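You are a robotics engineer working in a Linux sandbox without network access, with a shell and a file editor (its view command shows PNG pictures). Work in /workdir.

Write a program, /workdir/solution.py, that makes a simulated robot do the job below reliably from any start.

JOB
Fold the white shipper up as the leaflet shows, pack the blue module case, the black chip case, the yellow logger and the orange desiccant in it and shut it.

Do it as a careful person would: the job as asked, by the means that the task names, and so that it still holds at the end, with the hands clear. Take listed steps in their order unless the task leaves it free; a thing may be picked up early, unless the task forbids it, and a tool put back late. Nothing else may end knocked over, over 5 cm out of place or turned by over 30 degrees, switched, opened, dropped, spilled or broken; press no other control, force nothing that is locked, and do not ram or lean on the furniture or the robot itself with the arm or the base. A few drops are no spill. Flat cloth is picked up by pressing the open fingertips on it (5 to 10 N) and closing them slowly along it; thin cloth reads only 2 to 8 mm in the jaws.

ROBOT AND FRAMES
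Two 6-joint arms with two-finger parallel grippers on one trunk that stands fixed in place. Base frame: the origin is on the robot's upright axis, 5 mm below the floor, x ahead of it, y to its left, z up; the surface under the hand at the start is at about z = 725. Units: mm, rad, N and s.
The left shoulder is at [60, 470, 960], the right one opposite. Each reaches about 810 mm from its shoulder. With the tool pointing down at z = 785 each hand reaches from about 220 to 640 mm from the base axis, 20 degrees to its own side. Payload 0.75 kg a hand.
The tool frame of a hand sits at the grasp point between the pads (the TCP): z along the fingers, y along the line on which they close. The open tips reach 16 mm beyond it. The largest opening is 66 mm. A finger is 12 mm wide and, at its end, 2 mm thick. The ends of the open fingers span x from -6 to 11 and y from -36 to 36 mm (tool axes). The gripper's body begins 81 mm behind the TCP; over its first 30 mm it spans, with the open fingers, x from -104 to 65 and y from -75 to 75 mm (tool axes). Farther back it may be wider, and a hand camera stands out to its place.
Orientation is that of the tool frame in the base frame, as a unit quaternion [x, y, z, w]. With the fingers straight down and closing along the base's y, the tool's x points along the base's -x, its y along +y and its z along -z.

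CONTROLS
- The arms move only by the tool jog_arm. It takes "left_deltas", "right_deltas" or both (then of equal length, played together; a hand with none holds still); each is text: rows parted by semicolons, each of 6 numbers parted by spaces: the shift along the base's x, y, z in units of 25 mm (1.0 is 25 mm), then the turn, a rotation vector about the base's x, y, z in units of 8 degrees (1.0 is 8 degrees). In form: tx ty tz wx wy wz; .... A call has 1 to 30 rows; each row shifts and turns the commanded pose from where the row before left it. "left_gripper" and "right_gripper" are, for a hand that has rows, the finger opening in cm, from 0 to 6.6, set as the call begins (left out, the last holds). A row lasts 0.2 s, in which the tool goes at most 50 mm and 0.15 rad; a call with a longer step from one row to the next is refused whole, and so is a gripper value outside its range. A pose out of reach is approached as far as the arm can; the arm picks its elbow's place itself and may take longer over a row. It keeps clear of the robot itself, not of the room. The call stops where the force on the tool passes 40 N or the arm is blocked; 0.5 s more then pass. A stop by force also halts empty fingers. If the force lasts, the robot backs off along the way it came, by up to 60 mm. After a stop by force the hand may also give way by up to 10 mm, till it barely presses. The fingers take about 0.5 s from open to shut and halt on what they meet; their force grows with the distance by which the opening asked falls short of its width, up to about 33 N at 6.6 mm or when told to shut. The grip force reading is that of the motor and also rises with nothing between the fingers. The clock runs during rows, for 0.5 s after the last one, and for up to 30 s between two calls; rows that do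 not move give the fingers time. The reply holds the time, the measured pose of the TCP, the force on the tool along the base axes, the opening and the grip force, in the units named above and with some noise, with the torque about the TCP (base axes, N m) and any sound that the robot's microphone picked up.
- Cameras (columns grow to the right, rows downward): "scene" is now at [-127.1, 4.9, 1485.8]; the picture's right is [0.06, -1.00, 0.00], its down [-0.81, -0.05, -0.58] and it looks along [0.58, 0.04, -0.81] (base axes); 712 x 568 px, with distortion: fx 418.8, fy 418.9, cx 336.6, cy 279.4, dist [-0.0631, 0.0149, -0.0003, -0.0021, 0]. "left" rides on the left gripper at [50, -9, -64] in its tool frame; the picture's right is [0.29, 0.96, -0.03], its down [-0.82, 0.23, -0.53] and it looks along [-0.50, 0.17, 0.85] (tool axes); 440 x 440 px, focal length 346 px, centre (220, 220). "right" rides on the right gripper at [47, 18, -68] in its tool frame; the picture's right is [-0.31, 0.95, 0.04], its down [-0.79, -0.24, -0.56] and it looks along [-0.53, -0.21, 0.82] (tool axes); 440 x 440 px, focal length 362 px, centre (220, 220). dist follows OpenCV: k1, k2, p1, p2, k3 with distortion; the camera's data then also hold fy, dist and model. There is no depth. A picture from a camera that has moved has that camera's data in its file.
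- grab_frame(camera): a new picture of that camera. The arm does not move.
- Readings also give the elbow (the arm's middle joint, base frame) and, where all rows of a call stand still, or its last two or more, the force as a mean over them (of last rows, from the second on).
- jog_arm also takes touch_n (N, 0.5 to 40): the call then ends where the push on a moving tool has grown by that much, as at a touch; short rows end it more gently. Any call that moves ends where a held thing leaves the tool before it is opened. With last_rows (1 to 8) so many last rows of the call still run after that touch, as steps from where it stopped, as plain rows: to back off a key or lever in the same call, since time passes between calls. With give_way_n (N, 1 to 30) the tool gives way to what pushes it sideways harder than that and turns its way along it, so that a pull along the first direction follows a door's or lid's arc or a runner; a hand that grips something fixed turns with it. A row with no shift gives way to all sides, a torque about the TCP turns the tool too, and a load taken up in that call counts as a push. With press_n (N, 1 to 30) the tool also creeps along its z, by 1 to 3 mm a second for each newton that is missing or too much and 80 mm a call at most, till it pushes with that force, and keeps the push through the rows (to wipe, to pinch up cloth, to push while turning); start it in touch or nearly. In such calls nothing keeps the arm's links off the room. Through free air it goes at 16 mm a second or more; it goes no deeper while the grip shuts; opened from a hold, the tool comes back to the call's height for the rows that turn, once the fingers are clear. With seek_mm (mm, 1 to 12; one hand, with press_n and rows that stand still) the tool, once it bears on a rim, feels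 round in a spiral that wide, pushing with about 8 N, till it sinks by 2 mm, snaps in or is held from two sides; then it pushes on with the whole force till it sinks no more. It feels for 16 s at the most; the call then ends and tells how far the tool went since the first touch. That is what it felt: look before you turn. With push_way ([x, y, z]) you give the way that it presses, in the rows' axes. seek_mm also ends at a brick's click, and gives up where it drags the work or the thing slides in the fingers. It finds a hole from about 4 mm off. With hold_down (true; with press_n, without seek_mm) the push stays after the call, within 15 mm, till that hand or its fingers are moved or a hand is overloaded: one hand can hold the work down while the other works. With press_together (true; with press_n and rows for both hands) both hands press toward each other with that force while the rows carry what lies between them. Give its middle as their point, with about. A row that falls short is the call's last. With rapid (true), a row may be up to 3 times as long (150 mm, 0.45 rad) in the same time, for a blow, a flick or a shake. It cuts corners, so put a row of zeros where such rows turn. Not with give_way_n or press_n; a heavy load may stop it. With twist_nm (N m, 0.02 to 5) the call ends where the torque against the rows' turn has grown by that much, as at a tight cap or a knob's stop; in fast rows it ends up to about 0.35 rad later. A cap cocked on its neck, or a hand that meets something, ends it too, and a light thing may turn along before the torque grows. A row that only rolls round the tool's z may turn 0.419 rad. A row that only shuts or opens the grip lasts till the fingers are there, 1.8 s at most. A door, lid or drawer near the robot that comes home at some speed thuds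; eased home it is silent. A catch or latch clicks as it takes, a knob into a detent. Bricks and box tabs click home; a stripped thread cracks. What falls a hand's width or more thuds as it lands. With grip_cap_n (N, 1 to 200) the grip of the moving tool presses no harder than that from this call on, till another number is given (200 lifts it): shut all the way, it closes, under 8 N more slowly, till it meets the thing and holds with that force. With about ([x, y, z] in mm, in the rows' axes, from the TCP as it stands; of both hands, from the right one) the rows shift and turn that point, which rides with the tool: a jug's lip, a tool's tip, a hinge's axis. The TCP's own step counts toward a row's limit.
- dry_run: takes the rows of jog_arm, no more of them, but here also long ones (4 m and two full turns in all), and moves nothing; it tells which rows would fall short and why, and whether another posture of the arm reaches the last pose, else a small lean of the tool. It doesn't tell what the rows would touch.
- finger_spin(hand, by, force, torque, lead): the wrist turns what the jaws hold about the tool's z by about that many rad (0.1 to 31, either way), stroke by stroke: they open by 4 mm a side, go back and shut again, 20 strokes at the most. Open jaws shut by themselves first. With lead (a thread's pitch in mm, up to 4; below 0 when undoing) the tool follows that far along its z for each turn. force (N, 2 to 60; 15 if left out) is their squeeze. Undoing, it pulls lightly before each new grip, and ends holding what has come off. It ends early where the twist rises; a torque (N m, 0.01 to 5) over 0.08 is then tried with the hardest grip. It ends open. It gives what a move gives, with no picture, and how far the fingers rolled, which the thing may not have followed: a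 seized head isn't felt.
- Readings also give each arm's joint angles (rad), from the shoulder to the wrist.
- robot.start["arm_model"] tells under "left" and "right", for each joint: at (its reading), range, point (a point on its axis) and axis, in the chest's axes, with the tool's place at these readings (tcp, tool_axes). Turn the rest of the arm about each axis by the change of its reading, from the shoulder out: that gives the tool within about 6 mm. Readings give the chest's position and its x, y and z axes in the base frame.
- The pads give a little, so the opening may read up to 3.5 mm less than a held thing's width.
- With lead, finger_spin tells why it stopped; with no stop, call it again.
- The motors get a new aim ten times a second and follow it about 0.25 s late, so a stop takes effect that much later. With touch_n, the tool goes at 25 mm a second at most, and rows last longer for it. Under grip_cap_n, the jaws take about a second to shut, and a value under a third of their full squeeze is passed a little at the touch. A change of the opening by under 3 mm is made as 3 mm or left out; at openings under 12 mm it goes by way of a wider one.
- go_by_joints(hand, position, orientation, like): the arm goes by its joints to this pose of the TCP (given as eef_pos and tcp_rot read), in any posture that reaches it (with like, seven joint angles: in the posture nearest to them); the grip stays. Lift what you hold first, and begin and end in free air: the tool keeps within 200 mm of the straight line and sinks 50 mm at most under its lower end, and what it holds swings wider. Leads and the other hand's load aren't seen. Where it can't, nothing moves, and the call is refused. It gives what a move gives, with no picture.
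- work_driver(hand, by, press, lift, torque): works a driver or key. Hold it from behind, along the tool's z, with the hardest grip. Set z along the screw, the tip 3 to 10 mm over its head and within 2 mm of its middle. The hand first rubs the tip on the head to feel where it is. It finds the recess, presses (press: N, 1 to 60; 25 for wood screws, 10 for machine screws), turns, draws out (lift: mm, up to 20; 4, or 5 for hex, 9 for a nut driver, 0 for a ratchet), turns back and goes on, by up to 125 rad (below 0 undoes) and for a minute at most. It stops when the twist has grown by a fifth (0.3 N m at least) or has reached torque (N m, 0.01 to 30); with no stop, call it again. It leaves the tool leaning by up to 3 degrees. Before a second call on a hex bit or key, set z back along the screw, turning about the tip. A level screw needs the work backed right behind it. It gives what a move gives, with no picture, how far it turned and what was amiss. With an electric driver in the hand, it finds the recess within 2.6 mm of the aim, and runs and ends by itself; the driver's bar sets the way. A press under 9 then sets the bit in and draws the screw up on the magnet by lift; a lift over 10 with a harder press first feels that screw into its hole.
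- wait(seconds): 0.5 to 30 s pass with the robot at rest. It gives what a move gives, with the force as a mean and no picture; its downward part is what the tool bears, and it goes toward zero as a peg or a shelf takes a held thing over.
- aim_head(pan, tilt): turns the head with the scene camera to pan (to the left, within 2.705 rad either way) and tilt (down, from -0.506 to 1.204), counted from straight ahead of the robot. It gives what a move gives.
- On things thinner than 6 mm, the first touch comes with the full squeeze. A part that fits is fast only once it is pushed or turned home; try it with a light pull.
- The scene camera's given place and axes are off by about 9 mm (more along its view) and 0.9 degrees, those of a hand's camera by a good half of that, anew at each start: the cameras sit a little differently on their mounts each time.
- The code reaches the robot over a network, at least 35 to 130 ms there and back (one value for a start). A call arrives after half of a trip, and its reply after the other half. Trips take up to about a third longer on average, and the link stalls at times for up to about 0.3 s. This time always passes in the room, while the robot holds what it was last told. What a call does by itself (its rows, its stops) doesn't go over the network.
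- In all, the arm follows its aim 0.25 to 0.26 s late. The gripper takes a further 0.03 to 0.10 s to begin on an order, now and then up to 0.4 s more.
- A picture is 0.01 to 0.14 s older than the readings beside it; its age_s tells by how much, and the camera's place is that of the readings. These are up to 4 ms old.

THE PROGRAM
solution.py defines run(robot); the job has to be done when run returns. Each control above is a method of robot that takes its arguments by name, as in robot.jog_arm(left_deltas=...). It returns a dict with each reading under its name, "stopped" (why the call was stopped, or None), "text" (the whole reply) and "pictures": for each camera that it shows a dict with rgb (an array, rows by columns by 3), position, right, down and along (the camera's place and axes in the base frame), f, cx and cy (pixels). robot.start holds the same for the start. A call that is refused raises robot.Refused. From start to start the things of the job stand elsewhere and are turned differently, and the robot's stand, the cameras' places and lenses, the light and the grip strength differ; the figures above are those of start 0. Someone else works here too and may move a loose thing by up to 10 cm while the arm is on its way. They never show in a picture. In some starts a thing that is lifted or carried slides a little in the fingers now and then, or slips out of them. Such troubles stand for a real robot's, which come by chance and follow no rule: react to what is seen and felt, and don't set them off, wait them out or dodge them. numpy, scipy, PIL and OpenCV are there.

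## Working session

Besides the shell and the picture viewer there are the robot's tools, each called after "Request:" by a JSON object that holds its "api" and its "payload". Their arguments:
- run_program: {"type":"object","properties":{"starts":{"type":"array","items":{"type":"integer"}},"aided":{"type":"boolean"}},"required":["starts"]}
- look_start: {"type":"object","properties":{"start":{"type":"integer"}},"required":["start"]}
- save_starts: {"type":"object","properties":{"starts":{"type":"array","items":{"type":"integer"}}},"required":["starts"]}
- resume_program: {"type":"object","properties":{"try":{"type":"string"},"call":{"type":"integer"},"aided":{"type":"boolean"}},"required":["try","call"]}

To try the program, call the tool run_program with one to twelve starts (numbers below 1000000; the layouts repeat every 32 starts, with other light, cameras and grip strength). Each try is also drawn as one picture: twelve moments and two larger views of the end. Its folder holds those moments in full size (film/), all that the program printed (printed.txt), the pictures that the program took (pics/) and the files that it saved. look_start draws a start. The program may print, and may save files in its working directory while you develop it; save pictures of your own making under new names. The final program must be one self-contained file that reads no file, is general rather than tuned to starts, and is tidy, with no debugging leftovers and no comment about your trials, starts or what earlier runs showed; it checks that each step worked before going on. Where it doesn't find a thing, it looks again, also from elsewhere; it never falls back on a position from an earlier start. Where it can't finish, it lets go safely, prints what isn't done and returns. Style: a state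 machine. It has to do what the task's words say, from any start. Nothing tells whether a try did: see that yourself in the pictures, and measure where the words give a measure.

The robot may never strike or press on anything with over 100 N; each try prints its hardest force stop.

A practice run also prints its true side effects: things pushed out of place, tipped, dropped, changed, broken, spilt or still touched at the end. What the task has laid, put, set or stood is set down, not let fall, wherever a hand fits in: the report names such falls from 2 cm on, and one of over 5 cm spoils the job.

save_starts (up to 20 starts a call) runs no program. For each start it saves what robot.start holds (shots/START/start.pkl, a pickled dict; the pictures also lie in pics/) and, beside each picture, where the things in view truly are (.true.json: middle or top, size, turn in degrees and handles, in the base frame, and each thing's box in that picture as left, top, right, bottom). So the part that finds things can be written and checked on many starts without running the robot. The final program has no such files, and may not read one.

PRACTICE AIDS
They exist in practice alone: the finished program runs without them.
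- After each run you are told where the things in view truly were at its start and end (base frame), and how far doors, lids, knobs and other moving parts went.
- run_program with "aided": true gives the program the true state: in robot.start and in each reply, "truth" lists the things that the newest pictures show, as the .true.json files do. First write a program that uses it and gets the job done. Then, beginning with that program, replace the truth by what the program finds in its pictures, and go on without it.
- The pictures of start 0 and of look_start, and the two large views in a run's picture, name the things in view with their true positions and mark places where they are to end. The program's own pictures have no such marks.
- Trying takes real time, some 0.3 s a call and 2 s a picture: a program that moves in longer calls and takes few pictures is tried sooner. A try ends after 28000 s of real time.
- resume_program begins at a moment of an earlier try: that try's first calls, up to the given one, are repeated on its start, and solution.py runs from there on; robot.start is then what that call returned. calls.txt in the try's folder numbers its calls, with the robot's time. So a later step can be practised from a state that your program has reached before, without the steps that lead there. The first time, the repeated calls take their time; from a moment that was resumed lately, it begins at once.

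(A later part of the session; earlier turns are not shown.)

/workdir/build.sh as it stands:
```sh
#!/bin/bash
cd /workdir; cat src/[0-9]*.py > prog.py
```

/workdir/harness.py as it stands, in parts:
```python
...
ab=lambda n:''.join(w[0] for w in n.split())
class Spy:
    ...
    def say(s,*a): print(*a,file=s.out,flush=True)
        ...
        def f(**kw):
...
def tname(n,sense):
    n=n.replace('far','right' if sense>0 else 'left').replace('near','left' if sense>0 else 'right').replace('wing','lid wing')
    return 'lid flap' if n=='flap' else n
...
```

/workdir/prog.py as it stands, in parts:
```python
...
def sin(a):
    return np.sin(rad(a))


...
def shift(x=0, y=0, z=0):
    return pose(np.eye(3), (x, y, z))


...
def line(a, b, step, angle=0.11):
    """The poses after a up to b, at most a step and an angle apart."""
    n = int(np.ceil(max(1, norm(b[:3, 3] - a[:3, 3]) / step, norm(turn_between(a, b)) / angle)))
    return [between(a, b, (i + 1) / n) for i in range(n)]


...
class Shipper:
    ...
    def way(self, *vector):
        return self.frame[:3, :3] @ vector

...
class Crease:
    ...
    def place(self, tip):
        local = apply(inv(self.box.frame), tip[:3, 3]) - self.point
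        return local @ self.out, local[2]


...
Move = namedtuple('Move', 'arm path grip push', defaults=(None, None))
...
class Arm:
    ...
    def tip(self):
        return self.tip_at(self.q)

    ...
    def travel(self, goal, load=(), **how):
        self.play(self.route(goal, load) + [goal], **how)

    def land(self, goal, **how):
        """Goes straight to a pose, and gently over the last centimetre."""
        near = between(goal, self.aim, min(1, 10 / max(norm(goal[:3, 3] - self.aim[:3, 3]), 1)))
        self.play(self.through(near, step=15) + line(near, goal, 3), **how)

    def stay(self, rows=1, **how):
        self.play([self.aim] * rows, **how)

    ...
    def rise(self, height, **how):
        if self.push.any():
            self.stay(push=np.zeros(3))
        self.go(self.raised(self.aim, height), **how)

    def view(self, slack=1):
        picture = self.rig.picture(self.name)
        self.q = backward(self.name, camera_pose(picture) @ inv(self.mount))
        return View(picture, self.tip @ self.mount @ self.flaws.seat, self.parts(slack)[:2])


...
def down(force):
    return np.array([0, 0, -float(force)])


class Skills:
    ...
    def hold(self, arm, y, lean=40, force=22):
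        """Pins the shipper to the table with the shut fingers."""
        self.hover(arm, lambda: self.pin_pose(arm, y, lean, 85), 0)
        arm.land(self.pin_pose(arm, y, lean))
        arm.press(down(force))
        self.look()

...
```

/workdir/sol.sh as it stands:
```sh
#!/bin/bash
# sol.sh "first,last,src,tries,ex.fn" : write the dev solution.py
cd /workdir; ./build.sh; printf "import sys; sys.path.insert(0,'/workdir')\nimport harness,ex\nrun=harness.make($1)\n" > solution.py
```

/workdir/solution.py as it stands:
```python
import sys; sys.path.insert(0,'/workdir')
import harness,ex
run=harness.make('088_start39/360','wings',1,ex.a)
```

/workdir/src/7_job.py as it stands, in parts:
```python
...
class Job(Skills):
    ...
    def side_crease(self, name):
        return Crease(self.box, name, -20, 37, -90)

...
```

Request:
{"api": "resume_program", "payload": {"try": "088_start39", "call": 360, "aided": true}}

```text
start 39: the program ran to its end; ended at 962 s after 68 calls; force stops 0; side effects: shipper lid is still touched; picture: runs/089_start39/film.png
truly, at the start (base frame, mm): white shipper middle [443.0, -56.0, 717.0], turned 11.0 degrees; blue module case middle [545.0, -388.0, 723.0], turned -109.0 degrees; white shipper inside top [443.0, -55.0, 718.0], turned 11.0 degrees; black chip case middle [335.0, 446.0, 724.0], turned 71.0 degrees; yellow logger middle [459.0, -474.0, 724.0], turned 98.0 degrees; orange desiccant middle [458.0, 402.0, 724.0], turned -28.0 degrees; white shipper left front ear middle [340.0, -190.0, 717.0], turned to -0.0 degrees (shut 90.0, open 0.0); white shipper front wall middle [463.0, -166.0, 717.0], turned to -0.0 degrees (shut 90.0, open 0.0); white shipper wall top middle [469.0, -193.0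, 717.0], turned to -0.0 degrees (shut 90.0, open 0.0); white shipper inner wall middle [474.0, -220.0, 717.0], turned to -0.0 degrees (shut 90.0, open 0.0); white shipper left side middle [319.0, -80.0, 717.0], turned to 0.0 degrees (shut 90.0, open 0.0); white shipper right front ear middle [587.0, -144.0, 717.0], turned to -0.0 degrees (shut 90.0, open 0.0); white shipper left back ear middle [299.0, 29.0, 717.0], turned to 0.0 degrees (shut 90.0, open 0.0); white shipper left lid wing middle [288.0, 139.0, 717.0], turned to 0.0 degrees (shut 90.0, open 0.0); white shipper lid middle [403.0, 157.0, 717.0], turned to 0.0 degrees (shut 90.0, open 0.0); white shipper back wall middle [422.0, 53.0, 717.0], turned to -0.0 degrees (shut 90.0, open 0.0)
truly, at the end (base frame, mm): white shipper middle [418.0, -66.0, 717.0], turned -1.0 degrees; white shipper inside top [418.0, -64.0, 718.0], turned -1.0 degrees; black chip case middle [335.0, 446.0, 724.0], turned 71.0 degrees; orange desiccant middle [458.0, 402.0, 724.0], turned -28.0 degrees; white shipper back wall middle [421.0, 46.0, 717.0], turned to -0.0 degrees (shut 90.0, open 0.0); white shipper lid middle [424.0, 152.0, 717.0], turned to 0.1 degrees (shut 90.0, open 0.0); white shipper left back ear middle [346.0, 21.0, 742.0], turned to 86.7 degrees (shut 90.0, open 0.0); white shipper right back ear middle [495.0, 16.0, 742.0], turned to 89.4 degrees (shut 90.0, open 0.0); white shipper left lid wing middle [308.0, 158.0, 720.0], turned to 9.5 degrees (shut 90.0, open 0.0); white shipper right lid wing middle [540.0, 152.0, 717.0], turned to 0.1 degrees (shut 90.0, open 0.0); white shipper lid flap middle [426.0, 253.0, 717.0], turned to 0.2 degrees (shut 90.0, open 0.0); white shipper left side middle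 [316.0, -63.0, 741.0], turned to 88.8 degrees (shut 90.0, open 0.0); white shipper right side middle [520.0, -68.0, 741.0], turned to 89.0 degrees (shut 90.0, open 0.0); white shipper inner wall middle [416.0, -145.0, 743.0], turned to 96.4 degrees (shut 90.0, open 0.0); white shipper wall top middle [416.0, -149.0, 766.0], turned to 82.7 degrees (shut 90.0, open 0.0); white shipper front wall middle [416.0, -152.0, 741.0], turned to 89.5 degrees (shut 90.0, open 0.0)
truly, parts that move: white shipper left front ear turns from 90 (shut) to 0 (open) degrees: -0 at the start, -27.9 to 131.6 on the way, 89.6 at the end; white shipper front wall turns from 90 (shut) to 0 (open) degrees: -0 at the start, -0 to 93.6 on the way, 89.5 at the end; white shipper wall top turns from 90 (shut) to 0 (open) degrees: -0 at the start, -1 to 82.7 on the way, 82.7 at the end; white shipper inner wall turns from 90 (shut) to 0 (open) degrees: -0 at the start, -0.5 to 109.9 on the way, 96.4 at the end; white shipper left side turns from 90 (shut) to 0 (open) degrees: 0 at the start, 0 to 146.7 on the way, 88.8 at the end; white shipper right front ear turns from 90 (shut) to 0 (open) degrees: -0 at the start, -75.9 to 138.8 on the way, 89.6 at the end; white shipper left back ear turns from 90 (shut) to 0 (open) degrees: 0 at the start, -27.9 to 146 on the way, 86.7 at the end; white shipper left lid wing turns from 90 (shut) to 0 (open) degrees: 0 at the start, 0 to 28.8 on the way, 9.5 at the end
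```

```bash
cd /workdir && cat runs/$(ls runs | tail -1)/out.txt
```

```text
360 wings
  nw 9 : 4.6 -0.6 i5, 3.3 -0.0 i5, -1.7 0.1 i7, -1.6 5.5 i5 >8.7, -1.3 5.7 i5 >8.8, -36.7 186.2 i186 >0.6
  fw 9 : 7.9 -0.5 i5, 5.2 -0.6 i6, 4.7 -0.4 i6, -2.4 7.2 i7 >11.3, -22.3 8.0 i3 >0.1, -24.0 15.9 i3 >0.1, -209.1 185.9 i186 >0.1
  nw 9 : 4.6 -0.5 i5, -0.1 0.0 i6, -1.2 -0.1 i7, -1.9 6.9 i6 >10.7, -2.5 11.8 i5 >18.2, -4.9 18.6 i4 >28.8, -36.5 186.7 i187 >9.5
  f 9 : 2.5 -0.2 i6, -1.6 -0.6 i7, -1.7 -0.6 i7, -2.2 6.2 i6 >9.7, -31.3 14.8 i10 >0.2, -31.6 21.2 i9 >0.2, 96.4 186.0 i186 >0.2
```

```bash
cd /workdir && cat > ex.py <<'EOF'
from harness import *
def trial(j,spy,arm,crease,Ns,Fy=0,high=.8,roll=-6,H=8.5):
    box=j.box;K=j.back if arm is j.front else j.front;name=crease.name;pin=K.push
    L=crease.length;inward=-box.way(*crease.out);side=box.way(*np.abs(crease.axis));o=[]
    at=lambda u,z: crease.at(u,z+crease.corner,roll,-33)
    P=lambda: max(crease.place(arm.tip@shift(9,s*arm.width/2,0)) for s in(1,-1))
    def play(path,N,up,fy=0): j.rig.play(Move(arm,path,push=N*inward-down(up)+fy*side),Move(K,[K.aim],push=pin-min(9,.5*N)*inward))
    def ang(): arm.view();return spy.now.get(tname(name,box.sense),{}).get('now',-9)
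    arm.travel(at(L+5,30),grip=66);arm.land(at(L+5,0));arm.stay(3,push=down(7));z0=P()[1]
    play([arm.aim]*5,6,-3);play([at(L,z0)]*3,3,0);z=z0
    for _ in range(8):
        if P()[1]-z0>high-.2: break
        z+=.6;play([at(L,z)],1,0)
    play([at(L,z)]*3,Ns[0],0);h=P()[1]-z0;a0=ang();z+=H;play(line(arm.aim,at(L-1,z),2),Ns[0],2,Fy)
    for N in Ns:
        z+=.7*np.clip(z0+h+H-P()[1],-3,3);play([at(L-1,z)]*2,N,4-.17*N,Fy);a=ang();o.append('%g:%.1f(%.1f %.1f)'%(N,a,P()[0]-L,P()[1]-z0-L*sin(a)))
        if a<2 or a>15: break
    play([arm.aim]*2,0,0);arm.rise(25);spy.say(' ',ab(name),'Fy',Fy,'h%.1f a%.1f'%(h,a0),*o)
def a(j,spy):
  j.hold(j.back,25);c=j.side_crease('far side');D=(12,10,8,7,6,5,4,3)
  for k in (dict(Ns=D),dict(Ns=D,Fy=3),dict(Ns=D,Fy=-3),dict(Ns=(12,15,17,19,21))): trial(j,spy,j.front,c,**k)
EOF
./sol.sh "'082_start3/153','sides',1,ex.a"
```

```text
(no output)
```

Request:
{"api": "resume_program", "payload": {"try": "082_start3", "call": 153, "aided": true}}

```text
start 3: the program ran to its end; ended at 402 s after 78 calls; force stops 0; side effects: shipper is still touched; picture: runs/090_start3/film.png
truly, at the start (base frame, mm): white shipper middle [371.0, -73.0, 730.0], turned 35.0 degrees; blue module case middle [330.0, -387.0, 736.0], turned -78.0 degrees; white shipper inside top [370.0, -72.0, 731.0], turned 35.0 degrees; black chip case middle [306.0, 377.0, 737.0], turned -78.0 degrees; yellow logger middle [416.0, 246.0, 738.0], turned 72.0 degrees; orange desiccant middle [553.0, -306.0, 738.0], turned -19.0 degrees; white shipper inner wall middle [466.0, -210.0, 730.0], turned to -0.0 degrees (shut 90.0, open 0.0); white shipper wall top middle [451.0, -188.0, 730.0], turned to -0.0 degrees (shut 90.0, open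 0.0); white shipper front wall middle [435.0, -165.0, 730.0], turned to -0.0 degrees (shut 90.0, open 0.0); white shipper left front ear middle [332.0, -238.0, 730.0], turned to -0.0 degrees (shut 90.0, open 0.0); white shipper right lid wing middle [340.0, 174.0, 730.0], turned to 0.0 degrees (shut 90.0, open 0.0); white shipper right back ear middle [411.0, 89.0, 730.0], turned to 0.0 degrees (shut 90.0, open 0.0); white shipper lid middle [247.0, 105.0, 730.0], turned to -0.0 degrees (shut 90.0, open 0.0); white shipper back wall middle [308.0, 18.0, 730.0], turned to -0.0 degrees (shut 90.0, open 0.0); white shipper lid flap middle [189.0, 188.0, 730.0], turned to 0.0 degrees (shut 90.0, open 0.0); white shipper right front ear middle [539.0, -94.0, 730.0], turned to -0.0 degrees (shut 90.0, open 0.0)
truly, at the end (base frame, mm): white shipper middle [405.0, -54.0, 730.0], turned -3.0 degrees; blue module case middle [330.0, -387.0, 736.0], turned -78.0 degrees; white shipper inside top [405.0, -52.0, 731.0], turned -3.0 degrees; black chip case middle [306.0, 377.0, 737.0], turned -78.0 degrees; yellow logger middle [422.0, 427.0, 738.0], turned 29.0 degrees; orange desiccant middle [553.0, -306.0, 738.0], turned -19.0 degrees; white shipper right side middle [531.0, -62.0, 730.0], turned to 0.0 degrees (shut 90.0, open 0.0); white shipper back wall middle [412.0, 57.0, 730.0], turned to 0.0 degrees (shut 90.0, open 0.0); white shipper right front ear middle [525.0, -174.0, 730.0], turned to 0.2 degrees (shut 90.0, open 0.0); white shipper left side middle [288.0, -47.0, 748.0], turned to 49.8 degrees (shut 90.0, open 0.0); white shipper left back ear middle [295.0, 63.0, 749.0], turned to 1.2 degrees (shut 90.0, open 0.0); white shipper right back ear middle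 [538.0, 49.0, 730.0], turned to 0.9 degrees (shut 90.0, open 0.0); white shipper front wall middle [399.0, -165.0, 730.0], turned to 0.1 degrees (shut 90.0, open 0.0); white shipper wall top middle [397.0, -193.0, 730.0], turned to -0.1 degrees (shut 90.0, open 0.0); white shipper lid middle [418.0, 163.0, 730.0], turned to -0.0 degrees (shut 90.0, open 0.0); white shipper left front ear middle [282.0, -160.0, 748.0], turned to -0.1 degrees (shut 90.0, open 0.0)
truly, parts that move: white shipper inner wall turns from 90 (shut) to 0 (open) degrees: -0 at the start, -0.1 to -0 on the way, -0.1 at the end; white shipper wall top turns from 90 (shut) to 0 (open) degrees: -0 at the start, -0.1 to -0 on the way, -0.1 at the end; white shipper front wall turns from 90 (shut) to 0 (open) degrees: -0 at the start, -0 to 0.2 on the way, 0.1 at the end; white shipper left front ear turns from 90 (shut) to 0 (open) degrees: -0 at the start, -0.1 to -0 on the way, -0.1 at the end; white shipper right lid wing turns from 90 (shut) to 0 (open) degrees: 0 at the start, 0 to 0.5 on the way, 0.5 at the end; white shipper right back ear turns from 90 (shut) to 0 (open) degrees: 0 at the start, 0 to 0.9 on the way, 0.9 at the end; white shipper lid turns from 90 (shut) to 0 (open) degrees: -0 at the start, -0 to -0 on the way, -0 at the end; white shipper back wall turns from 90 (shut) to 0 (open) degrees: -0 at the start, -0 to -0 on the way, 0 at the end
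```

```bash
cd /workdir && cat runs/$(ls runs | tail -1)/out.txt
```

```text
153 sides
  fs Fy 0 h1.3 a1.0 12:10.9(-2.5 0.8) 10:10.9(-2.5 0.8) 8:10.8(-2.6 0.5) 7:10.8(-2.5 0.5) 6:-0.0(-16.7 10.5)
  fs Fy 3 h4.5 a3.3 12:0.0(-38.3 10.3)
  fs Fy -3 h0.4 a0.3 12:7.9(-5.1 0.5) 10:9.1(-5.4 0.7) 8:9.4(-5.4 0.7) 7:7.5(-5.1 1.3) 6:0.3(-8.0 7.5)
  fs Fy 0 h3.8 a3.4 12:0.0(-31.8 6.2)
```

```bash
cd /workdir; ls; wc -l src/*; cat sol.sh; cat build.sh; cat o.sh
```

```text
__pycache__
build.sh
c1.py
c2.py
c3.py
c4.py
c5.py
dev0.py
dev1.py
dev2.py
dry.py
e1.py
ed.py
ei.py
ev.py
ev_0.4_0.txt
ev_0.4_1.txt
ev_0_0.txt
ev_0_1.txt
ex.py
fr.py
geo.py
good_prog.py
harness.py
hk.py
kin.py
last.sh
lf.py
lg.py
lk.py
lp.py
mock.py
mont.py
o.sh
o1.py
o2.py
pics
prog.py
runs
shots
sol.sh
sol_d.py
solution.py
src
src_pinch
start0
t.py
t1.py
t2.py
t3.py
t4.py
t5.py
t6.py
t7.py
t8.py
tu.py
util.py
v
vis0.py
vw.py
  182 src/1_kin.py
  219 src/2_model.py
  305 src/3_vision.py
  254 src/4_motion.py
   76 src/5_plan.py
  213 src/6_skills.py
  412 src/7_job.py
 1661 total
#!/bin/bash
# sol.sh "first,last,src,tries,ex.fn" : write the dev solution.py
cd /workdir; ./build.sh; printf "import sys; sys.path.insert(0,'/workdir')\nimport harness,ex\nrun=harness.make($1)\n" > solution.py
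#!/bin/bash
cd /workdir; cat src/[0-9]*.py > prog.py
#!/bin/bash
# o.sh [pattern] : out.txt of the newest run(s), compacted
cd /workdir/runs; p=${1:-$(ls | tail -1 | cut -c1-3)}
for d in $p*; do echo; echo -n "== $d"; sed -e 's/ (the readings are.*//' -e 's/^  look / L/' -e 's/ 1\.00//' -e 's/ call / /' -e "s/[()']//g" $d/out.txt | cut -c1-190 | awk '/^[0-9]/{printf "\n%s:",$0;next}{printf " |%s",$0}'; done; echo
```

```bash
cd /workdir; cat src/6_skills.py
```

```text
# ---------------------------------------------------------------- skills

ENDS = {'far': 1, 'near': -1}
DWELL = 10


def down(force):
    return np.array([0, 0, -float(force)])


class Skills:
    """What the hands can do with the shipper and the items. `front` and `back` are the hands at its two ends."""

    def __init__(self, robot):
        self.rig = Rig(robot)
        self.box = self.front = self.back = None
        self.items = {}

    def azimuth(self, arm):
        return 90 if arm is self.back else -90

    def look(self):
        """Measures where the shipper lies and how far the creases that were worked on are folded."""
        box, view, results = self.box, self.rig.scene(), []
        raised = {name: (angle - 14, angle + 15) for name, angle in box.folds.items() if angle} | box.loose
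        steady = [name for name in NAMES if name not in hanging_on(box.loose)]
        for span, only, loose in ((None, steady, box.loose), (None, NAMES, box.loose), ((140, 140), NAMES, box.loose),
                                  ((28, 28), steady, raised)):
            frame = search_shipper(view, box.frame, box.folds, span, only=only)
            results.append(measure_shipper(view, frame, box.folds, loose))
            if results[-1][0] > 0.8:
                break
        share, frame, folds = max(results, key=lambda result: result[0])
        if share < 0.6:
            raise Setback('the shipper does not look as it should')
        moved = norm(frame[:3, 3] - box.frame[:3, 3])
        box.frame, box.folds, box.loose = frame, folds, {}
        self.rig.obstacles = box.cloud()
        return moved

    def hover(self, arm, where, grip):
        """Goes to a pose over the shipper, and makes sure that this still lies there."""
        arm.travel(where(), grip=grip, cap=FULL_GRIP)
        if self.look() > 20:
            raise Setback('the shipper has moved')

    def pin_pose(self, arm, y, lean, z=0):
        return self.box.at([0, y, CARD + 9 * sin(lean) + z], lean, self.azimuth(arm), self.azimuth(arm))

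    def hold(self, arm, y, lean=40, force=22):
        """Pins the shipper to the table with the shut fingers."""
        self.hover(arm, lambda: self.pin_pose(arm, y, lean, 85), 0)
        arm.land(self.pin_pose(arm, y, lean))
        arm.press(down(force))
        self.look()

    def hold_ridge(self):
        """Presses the top of the front wall down from outside, which also pins the shipper."""
        self.hover(self.front, lambda: self.box.at([0, -72, 95], 64, -90, 180), 0)
        self.front.land(self.box.at([0, -72, 53], 64, -90, 180))
        self.front.press(down(22))

    def lift(self, arm, crease, most, force):
        """Raises a flat panel: a fingertip slides over the table against its edge and takes it up by friction."""
        holder = self.back if arm is self.front else self.front
        inward, pinning = -force * self.box.way(*crease.out), holder.push

        def push(angle):
            return (cos(angle) + 0.4 * sin(angle)) * inward + down(force * (sin(angle) - 0.4 * cos(angle)))

        arm.travel(shift(z=70) @ crease.at_edge(0, 6), grip=OPEN)
        arm.land(crease.at_edge(0, 6))
        arm.press(down(8))
        felt = shift(z=(arm.tip - crease.at_edge(0))[2, 3])
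        self.box.expect(dict.fromkeys(crease.joints, 0.48 * most / len(crease.joints)))
        self.rig.play(Move(arm, line(arm.aim, felt @ crease.at_edge(0), 1.5), push=inward + down(11)),
                      Move(holder, [holder.aim], push=pinning - inward / 2))
        arm.stay(6, push=inward + down(2))
        for start, end in ((0, 12), (12, 35), (35, most)):
            arm.play([felt @ crease.at_edge(angle) for angle in ramp(start, end, 130 / crease.length)], push=push(end))
        self.rig.play(Move(arm, [arm.aim], push=down(0)), Move(holder, [holder.aim], push=pinning))
        arm.rise(40)

    def start_folds(self, arm, creases, most=70, least=20):
        """Lifts flat panels until they stay up at an angle."""
        for force in (9, 11, 7, 13, None):
            flat = [crease for crease in creases if crease.slope() < least]
            if not flat:
                return
            if force is None:
                raise Setback(f'the {flat[0].name} does not come up')
            for crease in flat:
                self.lift(arm, crease, most, force * min(1, 75 / crease.length))
            self.rig.rest(arm)
            self.look()

    def bend(self, arm, crease, most, dwell=DWELL):
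        """Pushes a panel over to an angle with the outer fingertip, and lets the crease take a set."""
        radius, start = 0.78 * crease.length, crease.slope()

        def at(u, z):
            return crease.at(u, z + 4, 0, -OPEN / 2)

        def arc(angle):
            return at(radius * cos(angle) + 1.5 * sin(angle), 1.5 + radius * sin(angle) - 1.5 * cos(angle))

        u, z = crease.length * cos(start), max(7, radius * sin(start) - 6)
        arm.travel(at(u + 11, 76), grip=OPEN)
        arm.land(at(u + 11, z))
        self.box.expect({crease.name: max(start, 0.6 * most)})
        arm.play(line(arm.aim, at(u + 3 - 6 * cos(start), z), 4) + [arc(angle) for angle in ramp(start, most, 5)])
        beyond = np.zeros(3)
        for _ in range(7):
            u, z = crease.place(arm.tip)
            if deg(np.arctan2(z - 5.5, u + OPEN / 2)) > most - 4.4 or norm(beyond) > 40:
                break
            beyond += 0.9 * (arc(most) - arm.tip)[:3, 3]
            arm.go(shift(*beyond) @ arc(most), step=4)
        self.rig.wait(dwell)
        arm.play(arm.through(arc(most), step=8) + [arc(a) for a in ramp(most, self.box.folds[crease.name] - 16, 7)])
        arm.rise(45)

    def swing_ear(self, arm, name, most, lean):
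        """Pushes an ear round its upright crease, low down, with the outer fingertip."""
        signs, azimuth = [ENDS[name.split()[0]], np.sign(self.azimuth(arm)), 1], self.azimuth(arm)

        def arc(angle, gap=3):
            place = [74.5 - 42 * sin(angle) + gap * cos(angle), 83.2 + 42 * cos(angle) + (gap + 3) * sin(angle), 17]
            return self.box.at(np.multiply(place, signs), lean, azimuth, azimuth)

        side = PANELS[name].parent
        start = min(self.box.folds[name], 60)
        before = arc(start, 17 + 49 * max(0, cos(self.box.folds[side])))
        arm.travel(shift(z=62) @ before, grip=54)
        arm.land(before)
        self.box.expect({side: self.box.folds[side], name: 0.59 * most})
        arm.play(line(arm.aim, arc(start), 6) + [arc(angle) for angle in ramp(start, most, 7.5)])
        self.rig.wait(DWELL)
        arm.play([arc(angle, 6) for angle in ramp(most, 68, 12)])
        arm.rise(62)

    def drag(self, arm, crease, goal):
        """Takes a raised side by its faces and slides the shipper to a place."""
        box, length = self.box, crease.length
        start = min(crease.slope(), 80)
        reach, depth = length * cos(start), min(length * sin(start) - 3, 20)
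        path = [(length * cos(a) - depth / np.tan(rad(a)) / 2, 1 + length * sin(a) - depth)
                for a in [start] + ramp(start, max(78, box.folds[crease.name]), 6)]
        first = (reach / 2, path[0][1])
        self.hover(arm, lambda: crease.at(reach / 2, 80), max(reach + 16, 34))
        arm.land(crease.at(*first))
        box.expect({crease.name: max(42, box.folds[crease.name])})
        arm.play([crease.at(*place) for place in [first] * 2 + path], grip=0, cap=25)
        held = inv(box.frame) @ arm.aim
        frames, box.frame = [box.frame] + line(box.frame, goal, 8, 0.03), goal
        slack = np.clip(turn_between(frames[0], goal)[2] * 2, -0.04, 0.04)
        path = [frame @ held for frame in frames]
        arm.play(path + [pose(rz(slack) @ path[-1][:3, :3], path[-1][:3, 3])])
        arm.stay(2, grip=OPEN)
        arm.rise(55, cap=FULL_GRIP)
        self.rig.obstacles = box.cloud()

    def find_items(self):
        """Finds the items from the head and, failing that, from the hands. Gives the head's view."""
        def search(view):
            for name in ITEMS:
                self.items[name] = self.items[name] or find_item(view, name, self.box.floor, (480, 0), (290, 700), 2)
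            return all(self.items.values())

        self.rig.park()
        self.items, scene = dict.fromkeys(ITEMS), self.rig.scene()
        lookouts = itertools.product(self.rig.arms.values(), [(360, 170), (300, 330), (470, 330), (470, 520), None])
        view = scene
        while not search(view):
            arm, place = next(lookouts, (None, None))
            if arm is None:
                raise Setback('not found: ' + ', '.join(name for name in ITEMS if not self.items[name]))
            if place:
                self.rig.rest(arm, place=(*place, 1000))
            else:
                self.rig.park(arm)
            view = arm.view()
        return scene

    def transfer(self, name, goals):
        """Looks at an item closely, takes it and sets it down at one of the goals."""
        item, arms = self.items[name], list(self.rig.arms.values())
        obstacles = np.vstack([self.box.cloud()] + [item_cloud(other) for other in self.items.values()
                                                    if other.name != name])
        self.rig.obstacles = obstacles
        arm, pick, drop = plan_transfer(arms, item, goals, obstacles)
        for _ in range(3):
            arm.travel(over(pick), grip=OPEN)
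            item = find_item(arm.view(), name, item.place[2], item.place[:2], (140, 140), 0.6)
            if item is None:
                raise Setback(f'the {name} is no longer there')
            before, (_, pick, drop) = pick, plan_transfer([arm], item, goals, obstacles)
            if norm(pick[:3, 3] - before[:3, 3]) < 14 and norm(turn_between(before, pick)) < 0.4:
                break
        length, width = item.size
        load = [corners([-length / 2, length / 2 + 7], [-width / 2, width / 2], [-14, 8])]
        arm.go(pick @ shift(z=-45), grip=width + 16)
        arm.land(pick)
        for step in (lambda: arm.stay(3, grip=0, cap=12), lambda: arm.rise(30, step=12),
                     lambda: arm.travel(arm.raised(drop, 72 if drop[2, 3] > pick[2, 3] + 1 else 30), load)):
            step()
            if abs(arm.width + 1.5 - width) > 10:
                raise Setback(f'the {name} is not in the jaws')
        arm.land(shift(z=-1) @ drop)
        arm.stay(2, grip=arm.width + 9)
        arm.go(arm.aim @ shift(z=-25), step=6)
        arm.rise(50, cap=FULL_GRIP)
```

```bash
cd /workdir; cat src/4_motion.py
```

```text
# ---------------------------------------------------------------- moving

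STIFFNESS = np.array([100, 265, 227, 30, 70, 10.4])
PLAY, PLAY_PER_LOAD = np.array([3, 2.5, 3, 3.3, 3.5, 3.4]) * 1e-3, 1.5e-3
SAG = np.array([0, 2.6, 2.4, 4, 2, 0]) * 1e-3
OPEN, FULL_GRIP = 66, 200
Move = namedtuple('Move', 'arm path grip push', defaults=(None, None))


def camera_pose(picture):
    axes = Rotation.from_matrix(np.c_[picture['right'], picture['down'], picture['along']])
    return pose(axes.as_matrix(), picture['position'])


def lowest(tip):
    return apply(tip, np.vstack([corners([0, 9], [-34, 34], [0])] + HAND_PARTS))[:, 2].min()


class Arm:
    """An arm that is told true poses of its fingertips, and makes up for offsets, sag and friction."""

    def __init__(self, rig, name, reply):
        self.rig, self.name = rig, name
        self.flaws, self.drift = Flaws(), np.zeros(6)
        self.read(reply)
        self.command, self.target, self.push = self.reading, self.q, np.zeros(3)
        self.mount = inv(self.reading @ TIP) @ camera_pose(reply['pictures'][name])

    def read(self, reply):
        get = lambda key: reply[f'{self.name}_{key}']
        self.q, self.width = np.delete(get('joint angles'), 2), get('gripper_width')
        self.reading = pose(Rotation.from_quat(get('tcp_rot')).as_matrix(), get('eef_pos'))

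    def sync(self):
        """Gives the arm an absolute pose, so that the one to which the rows add up is known."""
        self.command = self.reading
        self.rig.call('go_by_joints', hand=self.name, position=self.command[:3, 3].tolist(),
                      orientation=Rotation.from_matrix(self.command[:3, :3]).as_quat().tolist(),
                      like=np.insert(self.q, 2, 0).tolist())

    def tip_at(self, q):
        return self.flaws.root @ forward(self.name, q + self.flaws.joints)

    @property
    def tip(self):
        return self.tip_at(self.q)

    @property
    def aim(self):
        return self.tip_at(self.target)

    def joints(self, tip, beyond=0.02):
        q = backward(self.name, inv(self.flaws.root) @ tip)
        if q is None or np.any(np.abs(q - self.flaws.joints - (LOW + HIGH) / 2) > (HIGH - LOW) / 2 + beyond):
            raise Setback(f'the {self.name} hand does not reach that far')
        return q - self.flaws.joints

    def ease(self, *tips):
        """How well the arm takes these poses: 1 with room to spare, below 0 not at all."""
        margins = [1]
        for tip in tips:
            try:
                q = self.joints(tip, np.inf)
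            except Setback:
                return -9
            hand = np.vstack([apply(t, np.vstack(HAND_PARTS)) for t in (tip, forward(self.name, q))])
            margins += [(q[2] - 0.45) / 0.35, (q[4] - 0.18) / 0.25, *(HIGH - q) / 0.12, *(q - LOW) / 0.12,
                        np.maximum(hand[:, 0] - 197, hand[:, 2] - 870).min() / 10]
        return min(margins)

    def parts(self, slack):
        """The corners of convex pieces that enclose the arm, the fingers first."""
        joints = apply(self.flaws.root, chain(self.name, self.q + self.flaws.joints)[0])
        return ([padded(apply(self.tip, part), slack) for part in hand_parts(self.width)]
                + [padded(joints[k:k + 2], 35 + slack) for k in (1, 2)])

    def commands(self, path, push):
        """The poses to ask for on a path along which the push grows or fades to the one given."""
        joints = np.array([self.target] + [self.joints(tip) for tip in path])
        pushes = np.linspace(self.push, self.push if push is None else push, len(joints))
        commands = []
        for k, (q, force) in enumerate(zip(joints, pushes)):
            before = max(k - 1, 0)
            for change in (joints[before + 1:before + 4] - joints[before])[::-1]:
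                self.drift = np.where(np.abs(change) > 0.002, np.sign(change), self.drift)
            points, axes, tip = chain(self.name, q)
            load = weight_torques(points, axes, tip)
            lead = ((PLAY + PLAY_PER_LOAD * np.abs(load)) * self.drift - SAG * load
                    + np.cross(axes, tip[:3, 3] - points) @ force / 1000 / STIFFNESS)
            asked = (q + lead).clip(LOW + 0.004, HIGH - 0.004)
            commands.append(forward(self.name, np.maximum(asked, [-9, -9, 0.35, -9, 0.05, -9])) @ inv(TIP))
        self.target, self.push = joints[-1], pushes[-1]
        return commands

    def rows(self, commands):
        steps = [np.r_[(b - a)[:3, 3] / 25, deg(turn_between(a, b)) / 8]
                 for a, b in zip([self.command] + commands, commands)]
        self.command = commands[-1]
        return '; '.join(' '.join(f'{value:.5f}' for value in step) for step in steps)

    def raised(self, tip, height):
        """A pose higher up, and nearer to the shoulder where the arm would have to stretch for it."""
        wrist = apply(inv(self.flaws.root) @ tip, [0, 0, -HAND]) - shoulder(self.name)
        excess = norm(wrist + [0, 0, max(height, 0)]) - max(norm(wrist), 590)
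        return shift(*-1.1 * max(excess, 0) * unit(wrist[:2]), max(height, 0)) @ tip

    def through(self, *tips, step=25):
        return sum((line(a, b, step) for a, b in zip((self.aim,) + tips, tips)), [])

    def swing(self, origin, goal):
        """A path by the joints, raised where it would sink below the line between its ends."""
        start, end = self.joints(origin), self.joints(goal)
        floors = lowest(origin), lowest(goal)

        def at(t):
            tip = self.tip_at(start + t * (end - start))
            return self.raised(tip, np.interp(t, (0, 1), floors) - lowest(tip))

        times = np.linspace(0, 1, 31)
        tips = [at(t) for t in times]
        rows = np.cumsum([0] + [max(norm(b[:3, 3] - a[:3, 3]) / 36, norm(turn_between(a, b)) / 0.115, 0.01)
                                for a, b in zip(tips, tips[1:])])
        return [at(t) for t in np.interp(ramp(0, max(rows[-1] - 0.4, 0), 1), rows, times)] + [goal]

    def play(self, path, grip=None, push=None, cap=None):
        self.rig.play(Move(self, path, grip, push), cap=cap)

    def go(self, *tips, step=25, **how):
        self.play(self.through(*tips, step=step), **how)

    def route(self, goal, load=()):
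        """A path that rises, swings over and sinks, high enough to clear what stands on the table."""
        for height in range(0, 260, 20):
            ends = [self.raised(tip, TABLE + height - lowest(tip)) for tip in (self.aim, goal)]
            path = self.swing(*ends)
            gaps = [hand_gap(tip, self.width, self.rig.obstacles, load) for tip in [self.aim, goal] + path]
            if min(gaps[2:]) >= min(20, *gaps[:2]) - 1:
                break
        return line(self.aim, ends[0], 25) + path + line(ends[1], goal, 25)

    def travel(self, goal, load=(), **how):
        self.play(self.route(goal, load) + [goal], **how)

    def land(self, goal, **how):
        """Goes straight to a pose, and gently over the last centimetre."""
        near = between(goal, self.aim, min(1, 10 / max(norm(goal[:3, 3] - self.aim[:3, 3]), 1)))
        self.play(self.through(near, step=15) + line(near, goal, 3), **how)

    def stay(self, rows=1, **how):
        self.play([self.aim] * rows, **how)

    def press(self, force):
        """Bears on what the hand is about to touch, with a force that counts from where that stops it."""
        self.stay(3, push=0.6 * force)
        self.play([shift(z=(self.tip - self.aim)[2, 3]) @ self.aim] * 2, push=force)

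    def rise(self, height, **how):
        if self.push.any():
            self.stay(push=np.zeros(3))
        self.go(self.raised(self.aim, height), **how)

    def view(self, slack=1):
        picture = self.rig.picture(self.name)
        self.q = backward(self.name, camera_pose(picture) @ inv(self.mount))
        return View(picture, self.tip @ self.mount @ self.flaws.seat, self.parts(slack)[:2])


class Rig:
    """Both arms and the scene camera."""

    def __init__(self, robot):
        self.robot, self.head, self.clicks, self.obstacles = robot, np.eye(4), 0, np.zeros((1, 3))
        self.arms = {name: Arm(self, name, robot.start) for name in SIDE}

    def call(self, control, **arguments):
        """Uses a control. Gives the row in which something slid off the fingers, if that ended the call."""
        try:
            reply = getattr(self.robot, control)(**arguments)
        except self.robot.Refused as refusal:
            raise Setback(str(refusal)) from refusal
        for arm in self.arms.values():
            arm.read(reply)
        lines = reply['text'].splitlines()
        self.clicks += sum(text.count('click') for text in lines if text.startswith('heard'))
        trouble = reply['stopped'] or next((text for text in lines if 'out of reach' in text), '')
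        slid = re.search(r'row (\d+).*left the tool', trouble)
        if trouble and not slid:
            raise Setback(trouble)
        return slid and int(slid[1])

    def play(self, *moves, cap=None):
        """Plays one move for each hand given, together."""
        changes = [norm(move.push - move.arm.push) for move in moves if move.push is not None]
        count = max([len(move.path) for move in moves] + [int(change / 6) + 1 for change in changes])
        plans = {move.arm: move.arm.commands(move.path + move.path[-1:] * (count - len(move.path)), move.push)
                 for move in moves}
        settings = {f'{move.arm.name}_gripper': float(np.clip(move.grip, 0, OPEN)) / 10
                    for move in moves if move.grip is not None}
        if cap:
            settings['grip_cap_n'] = cap
        for _ in range(20):
            row = self.call('jog_arm', **settings,
                            **{f'{arm.name}_deltas': arm.rows(plan[:30]) for arm, plan in plans.items()})
            plans = self.resumed(plans, row) if row else {arm: plan[30:] for arm, plan in plans.items()}
            if not any(plans.values()):
                return
        raise Setback('the move keeps being stopped')

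    def resumed(self, plans, row):
        """A stop slackens both arms. Gives the plans that take them back and go on from that row."""
        count = max(map(len, plans.values()))
        plans = {arm: plans.get(arm, [arm.command] * count)[row - 1:] for arm in self.arms.values()}
        for arm in plans:
            arm.sync()
        return {arm: [between(arm.command, plan[0], t) for t in (0.2, 0.4, 0.6, 0.8)] + plan
                for arm, plan in plans.items()}

    def wait(self, seconds):
        self.call('wait', seconds=seconds)

    def picture(self, camera):
        return self.robot.grab_frame(camera=camera)['pictures'][camera]

    def scene(self):
        picture = self.picture('scene')
        parts = [part for arm in self.arms.values() for part in arm.parts(5)]
        return View(picture, camera_pose(picture) @ self.head, parts + PLATFORM)

    def rest(self, *arms, place=(350, 340, 900)):
        """Takes hands to their own sides."""
        moves = []
        for arm in arms or self.arms.values():
            goal = tool(np.multiply(place, [1, SIDE[arm.name], 1]), 0, 0, 150 * SIDE[arm.name])
            if arm.push.any():
                arm.rise(80)
            if not np.allclose(arm.aim, goal, atol=0.1):
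                moves.append(Move(arm, arm.route(goal), OPEN))
        if moves:
            self.play(*moves, cap=FULL_GRIP)

    def park(self, *arms):
        self.rest(*arms, place=(330, 520, 990))

    def let_go(self):
        """After a setback: loosens the grips, lifts the hands clear and parks them."""
        for arm in sorted(self.arms.values(), key=lambda arm: -lowest(arm.tip)):
            for step in (lambda: arm.stay(grip=arm.width + 14 * (arm.width > 1)),
                         lambda: arm.rise(TABLE + 130 - lowest(arm.tip), step=12), arm.stay):
                with suppress(Setback):
                    arm.target, arm.push = arm.q, np.zeros(3)
                    arm.sync()
                    step()
        self.park()
```

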